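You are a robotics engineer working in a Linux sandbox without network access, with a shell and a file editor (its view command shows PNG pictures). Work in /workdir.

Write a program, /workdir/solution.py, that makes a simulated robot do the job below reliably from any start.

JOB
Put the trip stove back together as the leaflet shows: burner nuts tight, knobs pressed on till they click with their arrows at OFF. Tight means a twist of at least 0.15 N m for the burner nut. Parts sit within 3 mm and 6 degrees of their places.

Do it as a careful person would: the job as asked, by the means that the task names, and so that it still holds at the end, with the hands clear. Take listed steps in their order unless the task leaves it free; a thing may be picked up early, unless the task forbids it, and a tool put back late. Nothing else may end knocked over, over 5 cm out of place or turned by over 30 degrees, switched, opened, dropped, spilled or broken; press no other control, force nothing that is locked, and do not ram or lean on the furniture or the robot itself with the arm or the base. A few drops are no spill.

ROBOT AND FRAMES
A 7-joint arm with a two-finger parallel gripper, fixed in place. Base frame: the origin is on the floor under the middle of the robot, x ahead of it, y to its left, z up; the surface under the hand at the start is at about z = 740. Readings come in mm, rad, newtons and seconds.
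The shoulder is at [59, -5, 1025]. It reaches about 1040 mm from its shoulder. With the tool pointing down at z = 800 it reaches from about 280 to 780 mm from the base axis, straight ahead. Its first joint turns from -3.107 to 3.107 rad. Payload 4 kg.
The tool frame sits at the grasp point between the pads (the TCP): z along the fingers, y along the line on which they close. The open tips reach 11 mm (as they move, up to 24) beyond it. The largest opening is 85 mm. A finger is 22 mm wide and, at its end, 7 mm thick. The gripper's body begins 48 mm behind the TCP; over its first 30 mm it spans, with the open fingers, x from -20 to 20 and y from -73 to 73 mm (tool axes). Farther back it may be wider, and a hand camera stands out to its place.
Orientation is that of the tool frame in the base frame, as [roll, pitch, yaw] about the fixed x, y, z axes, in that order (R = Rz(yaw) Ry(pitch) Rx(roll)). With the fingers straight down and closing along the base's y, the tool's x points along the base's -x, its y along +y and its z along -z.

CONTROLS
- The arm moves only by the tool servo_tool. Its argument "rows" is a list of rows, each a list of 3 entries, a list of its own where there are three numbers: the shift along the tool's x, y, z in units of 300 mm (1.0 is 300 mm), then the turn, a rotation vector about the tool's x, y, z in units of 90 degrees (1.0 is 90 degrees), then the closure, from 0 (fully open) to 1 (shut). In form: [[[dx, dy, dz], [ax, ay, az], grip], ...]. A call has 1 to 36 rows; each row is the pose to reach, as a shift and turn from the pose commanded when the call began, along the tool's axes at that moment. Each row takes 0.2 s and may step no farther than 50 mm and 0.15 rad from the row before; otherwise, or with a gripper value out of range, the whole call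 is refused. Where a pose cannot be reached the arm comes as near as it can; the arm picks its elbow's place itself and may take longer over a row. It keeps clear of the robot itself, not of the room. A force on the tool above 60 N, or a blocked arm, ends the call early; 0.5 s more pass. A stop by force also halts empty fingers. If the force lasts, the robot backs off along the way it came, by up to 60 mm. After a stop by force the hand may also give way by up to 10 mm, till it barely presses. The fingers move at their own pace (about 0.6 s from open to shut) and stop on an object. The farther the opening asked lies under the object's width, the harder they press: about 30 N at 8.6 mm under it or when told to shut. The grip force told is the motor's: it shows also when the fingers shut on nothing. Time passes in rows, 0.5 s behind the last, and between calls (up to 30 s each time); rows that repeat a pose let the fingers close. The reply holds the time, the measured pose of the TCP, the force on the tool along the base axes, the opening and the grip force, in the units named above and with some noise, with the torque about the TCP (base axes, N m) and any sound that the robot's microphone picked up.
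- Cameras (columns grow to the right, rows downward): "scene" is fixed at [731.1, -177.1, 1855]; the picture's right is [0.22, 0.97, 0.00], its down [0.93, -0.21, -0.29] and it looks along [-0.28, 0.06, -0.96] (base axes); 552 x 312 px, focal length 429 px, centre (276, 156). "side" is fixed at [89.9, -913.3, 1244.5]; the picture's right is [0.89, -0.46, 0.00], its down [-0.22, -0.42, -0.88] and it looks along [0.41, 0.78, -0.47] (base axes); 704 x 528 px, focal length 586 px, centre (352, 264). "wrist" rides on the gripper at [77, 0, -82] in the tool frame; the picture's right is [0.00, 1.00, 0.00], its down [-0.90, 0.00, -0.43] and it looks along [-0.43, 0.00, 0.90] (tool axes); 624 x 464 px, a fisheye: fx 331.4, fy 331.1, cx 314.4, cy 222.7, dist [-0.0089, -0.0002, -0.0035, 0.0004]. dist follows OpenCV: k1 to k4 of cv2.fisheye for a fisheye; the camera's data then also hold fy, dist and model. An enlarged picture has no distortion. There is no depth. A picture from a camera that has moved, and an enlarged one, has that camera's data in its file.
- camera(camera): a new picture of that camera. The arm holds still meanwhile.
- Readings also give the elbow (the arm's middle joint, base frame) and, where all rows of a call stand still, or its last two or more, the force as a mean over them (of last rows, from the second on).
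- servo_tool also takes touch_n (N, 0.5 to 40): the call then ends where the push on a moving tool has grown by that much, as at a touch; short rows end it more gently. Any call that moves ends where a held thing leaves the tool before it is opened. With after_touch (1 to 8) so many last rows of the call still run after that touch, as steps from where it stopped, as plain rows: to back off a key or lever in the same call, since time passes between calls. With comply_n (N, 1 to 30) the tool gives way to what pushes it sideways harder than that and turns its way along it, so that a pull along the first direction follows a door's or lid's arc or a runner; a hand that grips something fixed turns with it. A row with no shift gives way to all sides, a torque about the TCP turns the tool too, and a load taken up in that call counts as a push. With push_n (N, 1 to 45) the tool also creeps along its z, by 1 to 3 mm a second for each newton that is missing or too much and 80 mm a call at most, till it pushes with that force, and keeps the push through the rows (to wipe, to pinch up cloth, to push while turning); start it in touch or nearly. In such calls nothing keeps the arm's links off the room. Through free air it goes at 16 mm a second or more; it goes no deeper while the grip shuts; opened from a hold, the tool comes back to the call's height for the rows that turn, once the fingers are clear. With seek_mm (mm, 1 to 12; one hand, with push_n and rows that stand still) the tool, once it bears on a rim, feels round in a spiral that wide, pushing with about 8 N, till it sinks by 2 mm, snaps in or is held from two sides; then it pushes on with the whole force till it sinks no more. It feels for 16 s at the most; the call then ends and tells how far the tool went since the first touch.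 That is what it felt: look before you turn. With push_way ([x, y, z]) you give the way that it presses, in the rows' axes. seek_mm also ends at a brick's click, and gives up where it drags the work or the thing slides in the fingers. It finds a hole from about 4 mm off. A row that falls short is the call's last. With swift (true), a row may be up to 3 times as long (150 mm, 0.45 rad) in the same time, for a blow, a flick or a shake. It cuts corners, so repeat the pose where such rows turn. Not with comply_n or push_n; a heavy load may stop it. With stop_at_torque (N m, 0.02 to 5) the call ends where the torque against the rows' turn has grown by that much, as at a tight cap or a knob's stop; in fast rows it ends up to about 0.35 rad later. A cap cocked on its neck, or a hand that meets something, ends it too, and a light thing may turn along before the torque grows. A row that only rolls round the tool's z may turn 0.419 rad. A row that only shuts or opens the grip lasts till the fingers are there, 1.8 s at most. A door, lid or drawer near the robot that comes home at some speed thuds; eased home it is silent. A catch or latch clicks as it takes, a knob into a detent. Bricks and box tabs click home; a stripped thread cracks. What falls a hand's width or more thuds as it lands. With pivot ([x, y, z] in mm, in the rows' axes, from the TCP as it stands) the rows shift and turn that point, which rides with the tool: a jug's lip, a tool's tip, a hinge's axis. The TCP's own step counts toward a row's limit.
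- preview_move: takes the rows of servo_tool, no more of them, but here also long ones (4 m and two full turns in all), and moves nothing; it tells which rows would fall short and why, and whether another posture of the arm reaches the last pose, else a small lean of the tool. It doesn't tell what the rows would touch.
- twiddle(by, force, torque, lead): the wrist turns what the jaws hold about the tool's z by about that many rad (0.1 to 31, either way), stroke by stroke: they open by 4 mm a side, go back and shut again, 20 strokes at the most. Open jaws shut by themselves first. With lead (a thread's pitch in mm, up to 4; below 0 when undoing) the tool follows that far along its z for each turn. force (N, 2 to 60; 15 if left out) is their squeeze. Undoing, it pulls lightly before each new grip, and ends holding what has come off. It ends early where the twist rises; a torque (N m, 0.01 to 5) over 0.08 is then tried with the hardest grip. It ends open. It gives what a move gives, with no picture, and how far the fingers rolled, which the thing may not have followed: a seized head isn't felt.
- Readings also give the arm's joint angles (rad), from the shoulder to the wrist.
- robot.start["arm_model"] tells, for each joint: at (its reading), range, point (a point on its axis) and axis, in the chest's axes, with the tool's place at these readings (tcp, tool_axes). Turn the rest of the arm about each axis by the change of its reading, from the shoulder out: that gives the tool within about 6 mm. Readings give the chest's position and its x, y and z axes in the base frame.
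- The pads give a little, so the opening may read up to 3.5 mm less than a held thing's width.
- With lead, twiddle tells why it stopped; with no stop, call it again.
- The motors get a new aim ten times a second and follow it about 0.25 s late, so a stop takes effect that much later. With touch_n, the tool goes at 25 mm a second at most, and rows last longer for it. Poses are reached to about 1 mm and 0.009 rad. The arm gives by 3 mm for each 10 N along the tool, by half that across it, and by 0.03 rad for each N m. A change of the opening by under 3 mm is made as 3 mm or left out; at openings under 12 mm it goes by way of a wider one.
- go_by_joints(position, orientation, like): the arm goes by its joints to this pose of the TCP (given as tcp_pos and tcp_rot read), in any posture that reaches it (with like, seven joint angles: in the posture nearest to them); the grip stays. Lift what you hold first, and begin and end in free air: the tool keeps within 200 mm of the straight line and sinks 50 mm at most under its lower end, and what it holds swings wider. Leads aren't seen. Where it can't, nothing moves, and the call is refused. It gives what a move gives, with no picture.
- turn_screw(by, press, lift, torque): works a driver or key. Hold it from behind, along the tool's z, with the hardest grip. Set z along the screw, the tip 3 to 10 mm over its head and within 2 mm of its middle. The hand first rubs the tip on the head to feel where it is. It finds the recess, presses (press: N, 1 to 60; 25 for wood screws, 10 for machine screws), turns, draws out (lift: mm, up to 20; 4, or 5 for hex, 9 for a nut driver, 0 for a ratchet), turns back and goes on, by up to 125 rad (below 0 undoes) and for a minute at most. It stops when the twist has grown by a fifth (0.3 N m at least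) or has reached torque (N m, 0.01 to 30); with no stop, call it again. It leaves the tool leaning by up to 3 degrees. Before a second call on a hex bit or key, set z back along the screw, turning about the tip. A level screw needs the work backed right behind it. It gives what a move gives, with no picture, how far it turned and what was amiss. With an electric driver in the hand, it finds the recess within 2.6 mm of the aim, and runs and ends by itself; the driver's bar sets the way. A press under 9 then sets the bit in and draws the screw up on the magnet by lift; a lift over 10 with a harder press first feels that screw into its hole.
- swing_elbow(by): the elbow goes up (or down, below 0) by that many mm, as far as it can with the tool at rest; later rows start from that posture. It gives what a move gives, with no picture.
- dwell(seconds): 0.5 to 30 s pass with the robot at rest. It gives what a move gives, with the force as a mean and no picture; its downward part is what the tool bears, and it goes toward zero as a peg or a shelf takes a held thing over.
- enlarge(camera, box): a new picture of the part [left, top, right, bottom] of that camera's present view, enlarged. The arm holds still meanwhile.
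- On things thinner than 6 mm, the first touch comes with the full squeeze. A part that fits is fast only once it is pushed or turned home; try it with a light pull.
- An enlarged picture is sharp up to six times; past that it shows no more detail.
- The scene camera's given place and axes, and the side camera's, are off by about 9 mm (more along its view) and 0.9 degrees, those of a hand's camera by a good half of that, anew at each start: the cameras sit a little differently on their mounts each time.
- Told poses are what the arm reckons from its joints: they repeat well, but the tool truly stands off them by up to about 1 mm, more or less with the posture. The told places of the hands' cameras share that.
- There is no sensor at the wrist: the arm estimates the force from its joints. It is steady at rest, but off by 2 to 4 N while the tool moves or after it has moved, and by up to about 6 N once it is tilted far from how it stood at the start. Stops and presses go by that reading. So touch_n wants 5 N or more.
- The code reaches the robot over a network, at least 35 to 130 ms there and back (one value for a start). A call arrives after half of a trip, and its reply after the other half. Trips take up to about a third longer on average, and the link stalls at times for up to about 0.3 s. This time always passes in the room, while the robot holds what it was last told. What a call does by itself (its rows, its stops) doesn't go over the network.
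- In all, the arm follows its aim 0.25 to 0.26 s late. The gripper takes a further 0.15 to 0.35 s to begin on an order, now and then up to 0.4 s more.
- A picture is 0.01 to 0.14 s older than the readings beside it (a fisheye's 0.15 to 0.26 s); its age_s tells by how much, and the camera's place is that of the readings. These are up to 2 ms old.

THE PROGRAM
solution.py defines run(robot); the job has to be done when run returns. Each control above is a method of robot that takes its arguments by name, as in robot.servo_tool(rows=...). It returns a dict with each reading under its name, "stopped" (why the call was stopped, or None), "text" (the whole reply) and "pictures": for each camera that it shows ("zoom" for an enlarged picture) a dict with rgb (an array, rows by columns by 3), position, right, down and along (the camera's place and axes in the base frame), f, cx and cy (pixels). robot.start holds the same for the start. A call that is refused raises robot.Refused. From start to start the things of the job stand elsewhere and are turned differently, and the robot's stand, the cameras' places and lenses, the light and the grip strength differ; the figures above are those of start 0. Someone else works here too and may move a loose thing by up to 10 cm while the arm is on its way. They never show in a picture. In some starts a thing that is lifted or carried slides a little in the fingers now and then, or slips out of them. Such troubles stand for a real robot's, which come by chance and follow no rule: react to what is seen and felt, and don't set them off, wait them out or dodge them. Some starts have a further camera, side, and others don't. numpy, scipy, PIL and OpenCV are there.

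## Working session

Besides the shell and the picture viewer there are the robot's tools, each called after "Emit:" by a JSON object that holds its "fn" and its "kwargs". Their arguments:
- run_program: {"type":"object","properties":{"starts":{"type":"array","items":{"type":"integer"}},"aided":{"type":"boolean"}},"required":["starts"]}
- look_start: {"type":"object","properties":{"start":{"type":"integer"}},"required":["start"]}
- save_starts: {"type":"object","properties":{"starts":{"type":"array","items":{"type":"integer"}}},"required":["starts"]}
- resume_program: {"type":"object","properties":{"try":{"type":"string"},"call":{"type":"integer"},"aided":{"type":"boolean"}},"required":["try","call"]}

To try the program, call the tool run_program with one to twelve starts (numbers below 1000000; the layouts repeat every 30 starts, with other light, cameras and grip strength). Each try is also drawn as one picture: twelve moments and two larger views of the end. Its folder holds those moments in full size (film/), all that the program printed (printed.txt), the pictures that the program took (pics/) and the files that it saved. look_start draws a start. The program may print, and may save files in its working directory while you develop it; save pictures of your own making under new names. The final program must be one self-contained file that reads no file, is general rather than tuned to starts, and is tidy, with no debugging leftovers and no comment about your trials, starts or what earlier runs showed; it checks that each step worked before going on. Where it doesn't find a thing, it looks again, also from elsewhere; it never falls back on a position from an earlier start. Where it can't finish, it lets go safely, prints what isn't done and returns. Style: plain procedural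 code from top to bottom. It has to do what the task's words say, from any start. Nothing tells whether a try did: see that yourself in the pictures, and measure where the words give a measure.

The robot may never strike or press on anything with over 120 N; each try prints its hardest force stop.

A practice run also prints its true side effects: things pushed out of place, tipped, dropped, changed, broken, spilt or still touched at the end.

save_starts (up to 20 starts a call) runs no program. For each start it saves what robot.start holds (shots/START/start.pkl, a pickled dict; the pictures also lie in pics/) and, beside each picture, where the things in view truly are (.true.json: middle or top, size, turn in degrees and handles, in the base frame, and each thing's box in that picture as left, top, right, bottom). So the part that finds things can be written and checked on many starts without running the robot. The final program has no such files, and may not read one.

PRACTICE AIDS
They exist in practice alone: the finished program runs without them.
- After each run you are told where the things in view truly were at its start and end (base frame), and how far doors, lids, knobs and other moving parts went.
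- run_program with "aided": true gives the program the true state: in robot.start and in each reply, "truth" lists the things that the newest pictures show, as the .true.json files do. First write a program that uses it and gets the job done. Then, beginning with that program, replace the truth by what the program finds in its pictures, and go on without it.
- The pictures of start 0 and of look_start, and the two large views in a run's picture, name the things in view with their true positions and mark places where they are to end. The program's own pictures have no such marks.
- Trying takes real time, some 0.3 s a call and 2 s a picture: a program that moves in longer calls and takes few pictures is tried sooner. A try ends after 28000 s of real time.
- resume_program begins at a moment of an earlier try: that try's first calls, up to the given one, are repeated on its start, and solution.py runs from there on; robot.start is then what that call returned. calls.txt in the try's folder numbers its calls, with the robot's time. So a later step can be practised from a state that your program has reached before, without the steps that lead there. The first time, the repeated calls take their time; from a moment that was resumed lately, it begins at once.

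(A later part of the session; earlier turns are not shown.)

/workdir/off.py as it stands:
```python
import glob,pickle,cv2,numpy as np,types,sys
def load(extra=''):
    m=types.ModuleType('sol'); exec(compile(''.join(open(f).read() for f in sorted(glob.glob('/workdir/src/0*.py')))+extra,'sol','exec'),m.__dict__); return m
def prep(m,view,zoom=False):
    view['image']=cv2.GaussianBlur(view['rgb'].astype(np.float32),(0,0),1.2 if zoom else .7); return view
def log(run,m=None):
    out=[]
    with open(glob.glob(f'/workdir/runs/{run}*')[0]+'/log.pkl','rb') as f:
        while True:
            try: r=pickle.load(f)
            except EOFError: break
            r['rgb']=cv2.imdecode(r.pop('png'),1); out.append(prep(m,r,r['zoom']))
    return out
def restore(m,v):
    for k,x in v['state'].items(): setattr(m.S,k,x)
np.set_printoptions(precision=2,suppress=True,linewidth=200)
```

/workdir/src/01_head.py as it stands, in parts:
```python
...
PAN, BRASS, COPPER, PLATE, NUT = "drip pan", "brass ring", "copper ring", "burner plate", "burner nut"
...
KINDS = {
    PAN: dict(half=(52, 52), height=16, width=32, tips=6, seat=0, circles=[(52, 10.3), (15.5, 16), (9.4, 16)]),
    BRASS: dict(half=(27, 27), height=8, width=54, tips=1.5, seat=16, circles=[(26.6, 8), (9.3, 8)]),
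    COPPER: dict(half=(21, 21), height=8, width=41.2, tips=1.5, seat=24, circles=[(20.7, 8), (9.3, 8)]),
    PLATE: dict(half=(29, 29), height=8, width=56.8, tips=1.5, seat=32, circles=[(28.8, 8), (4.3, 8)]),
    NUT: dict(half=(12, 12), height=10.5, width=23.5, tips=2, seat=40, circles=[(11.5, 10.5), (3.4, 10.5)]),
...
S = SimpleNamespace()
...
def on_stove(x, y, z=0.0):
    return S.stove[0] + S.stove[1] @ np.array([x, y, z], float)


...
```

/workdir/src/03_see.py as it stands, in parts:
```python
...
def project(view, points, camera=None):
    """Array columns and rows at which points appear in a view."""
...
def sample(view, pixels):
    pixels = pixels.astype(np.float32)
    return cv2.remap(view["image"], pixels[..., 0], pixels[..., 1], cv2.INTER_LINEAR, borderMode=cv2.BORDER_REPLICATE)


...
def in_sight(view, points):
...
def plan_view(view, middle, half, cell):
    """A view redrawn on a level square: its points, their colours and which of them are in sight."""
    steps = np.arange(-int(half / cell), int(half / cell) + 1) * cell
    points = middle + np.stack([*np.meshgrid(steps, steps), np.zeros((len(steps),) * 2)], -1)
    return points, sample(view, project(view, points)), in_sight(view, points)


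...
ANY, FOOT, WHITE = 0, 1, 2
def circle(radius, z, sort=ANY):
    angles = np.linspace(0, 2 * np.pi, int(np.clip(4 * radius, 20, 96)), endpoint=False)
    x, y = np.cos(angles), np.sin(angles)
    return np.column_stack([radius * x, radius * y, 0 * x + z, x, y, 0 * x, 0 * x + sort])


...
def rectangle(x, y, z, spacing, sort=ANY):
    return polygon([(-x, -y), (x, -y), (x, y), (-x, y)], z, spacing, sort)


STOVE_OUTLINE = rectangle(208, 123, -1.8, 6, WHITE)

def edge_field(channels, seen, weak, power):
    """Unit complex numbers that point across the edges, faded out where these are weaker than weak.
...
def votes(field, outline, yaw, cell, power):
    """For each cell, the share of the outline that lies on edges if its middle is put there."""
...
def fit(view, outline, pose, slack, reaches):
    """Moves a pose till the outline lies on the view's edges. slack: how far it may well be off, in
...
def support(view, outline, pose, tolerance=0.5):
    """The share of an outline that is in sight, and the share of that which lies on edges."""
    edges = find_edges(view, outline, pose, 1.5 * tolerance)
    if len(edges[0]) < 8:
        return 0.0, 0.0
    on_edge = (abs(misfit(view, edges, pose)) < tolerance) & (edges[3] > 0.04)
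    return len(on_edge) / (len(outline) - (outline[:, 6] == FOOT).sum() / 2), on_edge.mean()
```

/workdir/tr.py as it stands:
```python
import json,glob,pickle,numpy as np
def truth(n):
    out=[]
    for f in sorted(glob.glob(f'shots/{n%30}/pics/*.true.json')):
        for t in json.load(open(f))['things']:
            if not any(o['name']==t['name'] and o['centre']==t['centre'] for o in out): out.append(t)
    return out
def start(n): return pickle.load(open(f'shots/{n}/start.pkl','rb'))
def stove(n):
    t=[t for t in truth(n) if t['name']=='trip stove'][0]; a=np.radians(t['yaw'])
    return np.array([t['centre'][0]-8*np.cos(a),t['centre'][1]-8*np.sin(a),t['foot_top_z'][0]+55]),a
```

View /workdir/v/a.png

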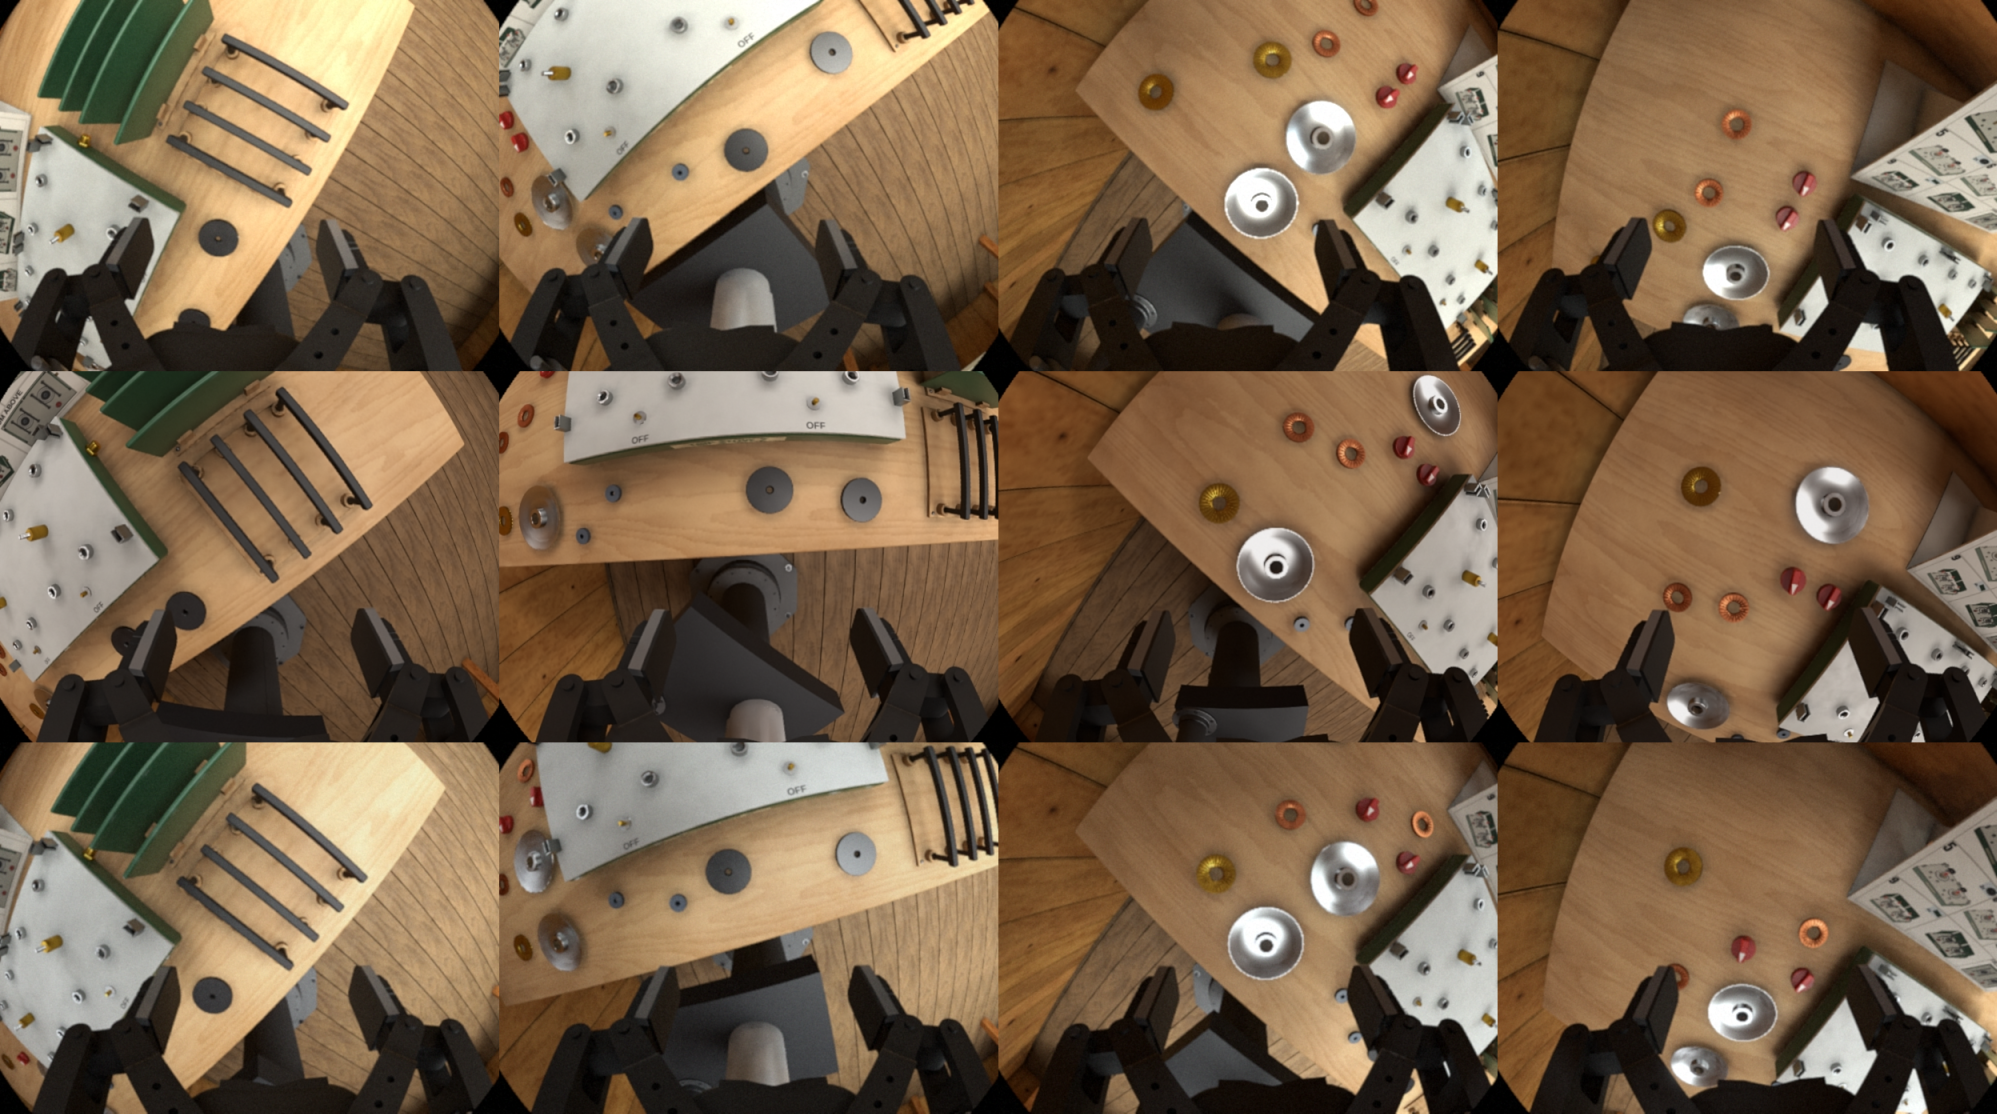

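```bash
cd /workdir && sed -i 's/rectangle(208, 123, -1.8, 6, WHITE)/rectangle(208, 123, -1.4, 6, WHITE)/' src/03_see.py && cat > src/05_parts.py <<'EOF'


# ---------------------------------------------------------------- finding the parts

def outline_of(kind):
    spec = KINDS[kind]
    if "circles" not in spec:
        return rectangle(*spec["half"], spec["height"] - 1, 2.5)
    rings = [circle(radius, z) for radius, z in spec["circles"]]
    if kind != PAN:
        rings.append(circle(spec["circles"][0][0], 0, FOOT))
    return np.vstack(rings)


OUTLINES = {kind: outline_of(kind) for kind in KINDS}


def tint(view, kind, pose):
    """Red and blue over green on a part's top, against the stove's white."""
    rim = OUTLINES[kind][:len(circle(*KINDS[kind]["circles"][0]))] if "circles" in KINDS[kind] else OUTLINES[kind]
    points = pose[0] + (rim[:, :3] - rim[:, 3:6] * 0.3 * KINDS[kind]["half"][1]) @ pose[1].T
    colours = (sample(view, project(view, points)[None])[0] + 2) / S.white
    seen = in_sight(view, points)
    return np.median(colours[seen][:, ::2] / colours[seen][:, 1:2], axis=0) if seen.any() else np.zeros(2)


def peaks(score, floor, apart):
    rows, columns = np.nonzero((score >= floor) & (score >= cv2.dilate(score, np.ones((apart, apart)))))
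    return sorted(zip(rows, columns), key=lambda cell: -score[cell])
EOF
cat > x1.py <<'EOF'
from off import *
import tr,time
m=load(); S=m.S
names={m.PAN:'pan',m.BRASS:'brass',m.COPPER:'copper',m.PLATE:'plate'}
for n in (5,12,13,23,22,6):
    L=log(f'011_start{n}',m); restore(m,L[8]); T=tr.truth(n)
    P=np.array([m.on_stove(x,y) for x in (-180,-20,20,180) for y in (-30,0,30,55)])
    S.white=np.median(m.sample(L[1],m.project(L[1],P)[None])[0],0); print('==',n,S.white)
    for i in (10,11,12):
        v=L[i]; eye=v['camera'][0]; t0=time.time()
        for kind in (m.PAN,m.BRASS,m.COPPER,m.PLATE,m.NUT,m.KNOB):
            r,z=m.KINDS[kind]['circles'][0]; cell=1.25
            pts,col,seen=m.plan_view(v,np.r_[eye[:2],740+z],330,cell)
            f=m.edge_field(cv2.GaussianBlur(np.log(col+20),(0,0),.7),seen,.025,2)
            sc=m.votes(f,m.circle(r,z),0,cell,2)
            for c in m.peaks(sc,.36,9)[:6]:
                pose=m.fit(v,m.OUTLINES[kind],(pts[c]-z*m.UP,np.eye(3)),(2,2,0,0,0,0),(2,1.2))
                sh,g=m.support(v,m.OUTLINES[kind],pose,.8); loc=(pose[0]-S.stove[0])@S.stove[1]
                near=min(T,key=lambda t:np.hypot(*(t['centre'][:2]-pose[0][:2]))); e=pose[0][:2]-near['centre'][:2]
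                if g>.5: print(i,kind[:8],loc[:2].round(),'v%.2f sh%.2f g%.2f'%(sc[c],sh,g),m.tint(v,kind,pose),(near['name'][:8],e.round(1)) if np.hypot(*e)<12 else '')
EOF
python3 x1.py > /tmp/o.txt; wc -l /tmp/o.txt; head -75 /tmp/o.txt | sed 's/array//'
```

```text
110 /tmp/o.txt
== 5 [228.61 229.65 216.29]
10 burner p [  12. -220.] v0.97 sh0.88 g0.87 [1.03 1.02] ('black bu', ([1.1, 0.4]))
10 burner p [ 181. -184.] v0.84 sh0.93 g0.72 [1.01 1.02] ('black bu', ([0.5, 1.2]))
11 drip pan [-309.  -75.] v0.88 sh1.00 g0.73 [1.01 1.05] ('drip pan', ([0.3, 1.3]))
11 brass ri [-521. -192.] v0.96 sh0.94 g0.71 [1.74 0.16] ('brass fl', ([0.6, 0.3]))
11 brass ri [-434.  -48.] v0.95 sh0.92 g0.81 [1.43 0.32] ('brass fl', ([-0.2,  0.9]))
11 copper r [-400.   28.] v0.91 sh0.96 g0.70 [1.8  0.64] ('copper s', ([-0.4,  0.8]))
11 knob [-310.  -75.] v0.75 sh0.92 g0.62 [1.07 0.99] ('drip pan', ([0.1, 2.4]))
11 knob [-281.   45.] v0.69 sh0.96 g0.67 [2.38 0.99] 
12 drip pan [-311.  -70.] v0.61 sh0.85 g0.65 [1.05 0.99] ('drip pan', ([5. , 3.8]))
12 brass ri [-436.  -43.] v0.95 sh0.96 g0.67 [1.5  0.28] ('brass fl', ([4.5, 2.8]))
12 copper r [-403.   33.] v0.84 sh0.94 g0.63 [1.85 0.62] ('copper s', ([4.3, 3.2]))
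12 copper r [-408.  137.] v0.80 sh0.74 g0.64 [1.8  0.62] ('copper s', ([3.6, 3.7]))
12 knob [-311.  -68.] v0.82 sh0.97 g0.56 [1.07 0.98] ('drip pan', ([7.7, 4. ]))
12 knob [-285.  105.] v0.68 sh0.93 g0.77 [1.72 0.99] 
12 knob [-405.  139.] v0.67 sh0.67 g0.69 [1.8  0.63] ('copper s', ([5.6, 0.4]))
== 12 [178.33 180.89 184.38]
10 drip pan [-318. -177.] v0.54 sh0.89 g0.64 [1.18 0.92] ('drip pan', ([0.1, 0. ]))
10 burner p [ 191. -243.] v0.85 sh0.95 g0.91 [0.99 1.04] ('black bu', ([-0.2, -0.4]))
10 burner p [  96. -215.] v0.82 sh0.87 g0.75 [0.99 1.04] ('black bu', ([0.3, 0.6]))
11 drip pan [-327.  -34.] v0.87 sh1.00 g0.71 [1.01 1.01] ('drip pan', ([-1.1,  0.3]))
11 brass ri [-439. -138.] v0.93 sh0.73 g0.88 [1.4  0.34] ('brass fl', ([-1.1,  1.4]))
11 copper r [-535. -166.] v0.96 sh0.95 g0.72 [2.38 0.44] ('copper s', ([0.4, 1.2]))
11 burner n [-217. -158.] v0.80 sh0.98 g0.80 [0.97 1.07] 
11 knob [-444. -130.] v0.58 sh0.79 g0.54 [1.34 0.37] ('brass fl', ([ 0.2, 10.5]))
12 brass ri [-520.   -5.] v0.97 sh0.96 g0.66 [1.71 0.18] ('brass fl', ([ 0.2, -0.2]))
12 brass ri [-438. -139.] v0.56 sh0.65 g0.77 [1.53 0.28] ('brass fl', ([-1.5, -0.4]))
12 copper r [-308.  242.] v0.87 sh0.95 g0.66 [1.66 0.66] ('copper s', ([-0.3, -0.4]))
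12 burner p [-439. -136.] v0.54 sh0.63 g0.51 [1.51 0.29] ('brass fl', ([-0.1,  2.3]))
12 knob [-358.  137.] v0.83 sh0.78 g0.93 [2.2 1. ] 
12 knob [-246.  146.] v0.77 sh0.94 g0.68 [2.24 0.99] 
12 knob [-325.  -37.] v0.58 sh0.96 g0.57 [1. 1.] ('drip pan', ([-2.5, -3.3]))
== 13 [254.8  254.7  252.15]
10 burner p [   2. -197.] v0.96 sh0.91 g0.85 [1.05 0.95] ('black bu', ([0.4, 0. ]))
10 burner p [ 130. -186.] v0.81 sh0.93 g0.82 [1.03 0.96] ('black bu', ([0.8, 0.8]))
10 burner n [ -71. -213.] v0.90 sh0.97 g0.73 [0.97 1.05] 
10 burner n [-151. -206.] v0.87 sh0.98 g0.69 [0.98 1.04] 
10 burner n [ 279. -187.] v0.59 sh0.98 g0.51 [1.58 0.52] 
10 burner n [-259.  -65.] v0.43 sh0.57 g0.67 [1.08 0.88] 
11 drip pan [-317. -200.] v0.92 sh1.00 g0.53 [1.08 0.93] ('drip pan', ([-0.1,  0.7]))
11 drip pan [-360.  -16.] v0.89 sh1.00 g0.69 [1.04 0.95] ('drip pan', ([-0.1, -1. ]))
11 brass ri [-442. -211.] v0.96 sh0.91 g0.78 [1.56 0.25] ('brass fl', ([ 0.3, -0.7]))
11 brass ri [-553. -118.] v0.83 sh0.87 g0.70 [1.89 0.1 ] ('brass fl', ([-0.5, -0.9]))
11 copper r [-465.   15.] v0.91 sh0.96 g0.79 [1.99 0.55] ('copper s', ([-0.2, -0.5]))
11 copper r [-440.  149.] v0.85 sh0.97 g0.81 [2.02 0.55] ('copper s', ([-0. ,  0.6]))
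11 burner n [-149. -206.] v0.80 sh0.98 g0.71 [1.01 0.99] 
11 knob [-459.   10.] v0.72 sh0.95 g0.52 [1.92 0.56] ('copper s', ([-5.5, -5.7]))
11 knob [-356.  127.] v0.70 sh0.97 g0.62 [2.42 0.88] 
12 drip pan [-362.  -16.] v0.90 sh1.00 g0.71 [1.1  0.92] ('drip pan', ([-0.3,  0.4]))
12 brass ri [-553. -118.] v0.96 sh0.97 g0.78 [1.89 0.11] ('brass fl', ([-0.9, -0.3]))
12 copper r [-465.   15.] v0.94 sh0.96 g0.73 [2.09 0.52] ('copper s', ([-0.3, -0.2]))
12 copper r [-440.  148.] v0.85 sh0.81 g0.85 [1.87 0.57] ('copper s', ([-0.8,  0.8]))
12 knob [-356.  133.] v0.94 sh0.80 g0.96 [2.74 0.88] 
12 knob [-275.   79.] v0.70 sh0.94 g0.80 [1.99 0.93] 
== 23 [196.01 188.22 178.75]
10 drip pan [-315. -186.] v0.63 sh1.00 g0.52 [1.22 0.87] ('drip pan', ([1. , 1.2]))
10 burner p [  45. -183.] v0.96 sh0.71 g0.85 [1.01 1.03] ('black bu', ([-0.4,  1.6]))
10 burner p [ 165. -199.] v0.90 sh0.94 g0.86 [0.99 1.04] ('black bu', ([-0.5,  1.7]))
10 burner n [-161. -169.] v0.85 sh0.97 g0.64 [0.97 1.11] 
10 burner n [-222. -222.] v0.84 sh0.98 g0.64 [0.98 1.11] 
11 drip pan [-317. -187.] v0.92 sh1.00 g0.65 [1.03 1.02] ('drip pan', ([-1.8,  2.2]))
11 drip pan [-308.  183.] v0.66 sh1.00 g0.55 [1.08 0.98] ('drip pan', ([-1.6,  2.2]))
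11 brass ri [-430. -179.] v0.96 sh0.73 g0.91 [1.51 0.26] ('brass fl', ([-2.2,  2.5]))
11 copper r [-427.  -33.] v0.93 sh0.94 g0.77 [1.9 0.6] ('copper s', ([-2.5,  2.5]))
11 copper r [-352.   -5.] v0.86 sh0.96 g0.59 [1.7  0.64] ('copper s', ([-1.9,  1.8]))
11 burner n [-224. -224.] v0.84 sh0.98 g0.78 [0.97 1.07] 
11 knob [-350.   -8.] v0.71 sh0.95 g0.55 [1.73 0.64] ('copper s', ([-2.6, -2. ]))
11 knob [-307.  189.] v0.66 sh0.97 g0.64 [0.97 1.05] ('drip pan', ([2.9, 5.3]))
12 drip pan [-305.  184.] v0.89 sh1.00 g0.75 [1.   1.03] ('drip pan', ([0.7, 0.7]))
12 brass ri [-469.  116.] v0.96 sh0.90 g0.91 [1.69 0.18] ('brass fl', ([0.4, 1.5]))
12 copper r [-351.   -3.] v0.83 sh0.94 g0.60 [1.77 0.63] ('copper s', ([-0.1,  2.5]))
12 copper r [-425.  -32.] v0.81 sh0.89 g0.75 [2.05 0.54] ('copper s', ([-0.1,  2. ]))
12 knob [-301.   70.] v0.76 sh0.92 g0.74 [2.25 0.99] 
== 22 [184.75 190.8  190.53]
10 drip pan [-327. -184.] v0.69 sh1.00 g0.70 [1.13 0.97] ('drip pan', ([-3.1,  2.9]))
```

```bash
cd /workdir && python3 - <<'EOF'
from off import *
m=load(); S=m.S; ims=[]
for n in (5,12,13,23,22,6):
    L=log(f'011_start{n}',m); restore(m,L[8])
    xs=np.arange(-900,700,2.5); ys=np.arange(500,-400,-2.5); X,Y=np.meshgrid(xs,ys); P=S.stove[0]+np.stack([X,Y,0*X-55],-1)@S.stove[1].T
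    best=np.full(X.shape,1e9); im=np.zeros(X.shape+(3,),np.uint8)
    for v in L[8:13]+L[1:2]:
        d=np.linalg.norm(P[...,:2]-v['camera'][0][:2],axis=-1); ok=m.in_sight(v,P)&(d<best); im[ok]=m.sample(v,m.project(v,P))[ok]; best[ok]=d[ok]
    for x in range(-800,700,100): cv2.line(im,(int((x+900)/2.5),0),(int((x+900)/2.5),8 if x else 20),(0,255,255))
    for y in range(-300,500,100): cv2.line(im,(0,int((500-y)/2.5)),(8 if y else 20,int((500-y)/2.5)),(0,255,255))
    ims.append(im)
cv2.imwrite('v/a.png',np.vstack([np.hstack(ims[i:i+2]) for i in (0,2,4)])[...,::-1])
EOF
```

```text
(no output)
```

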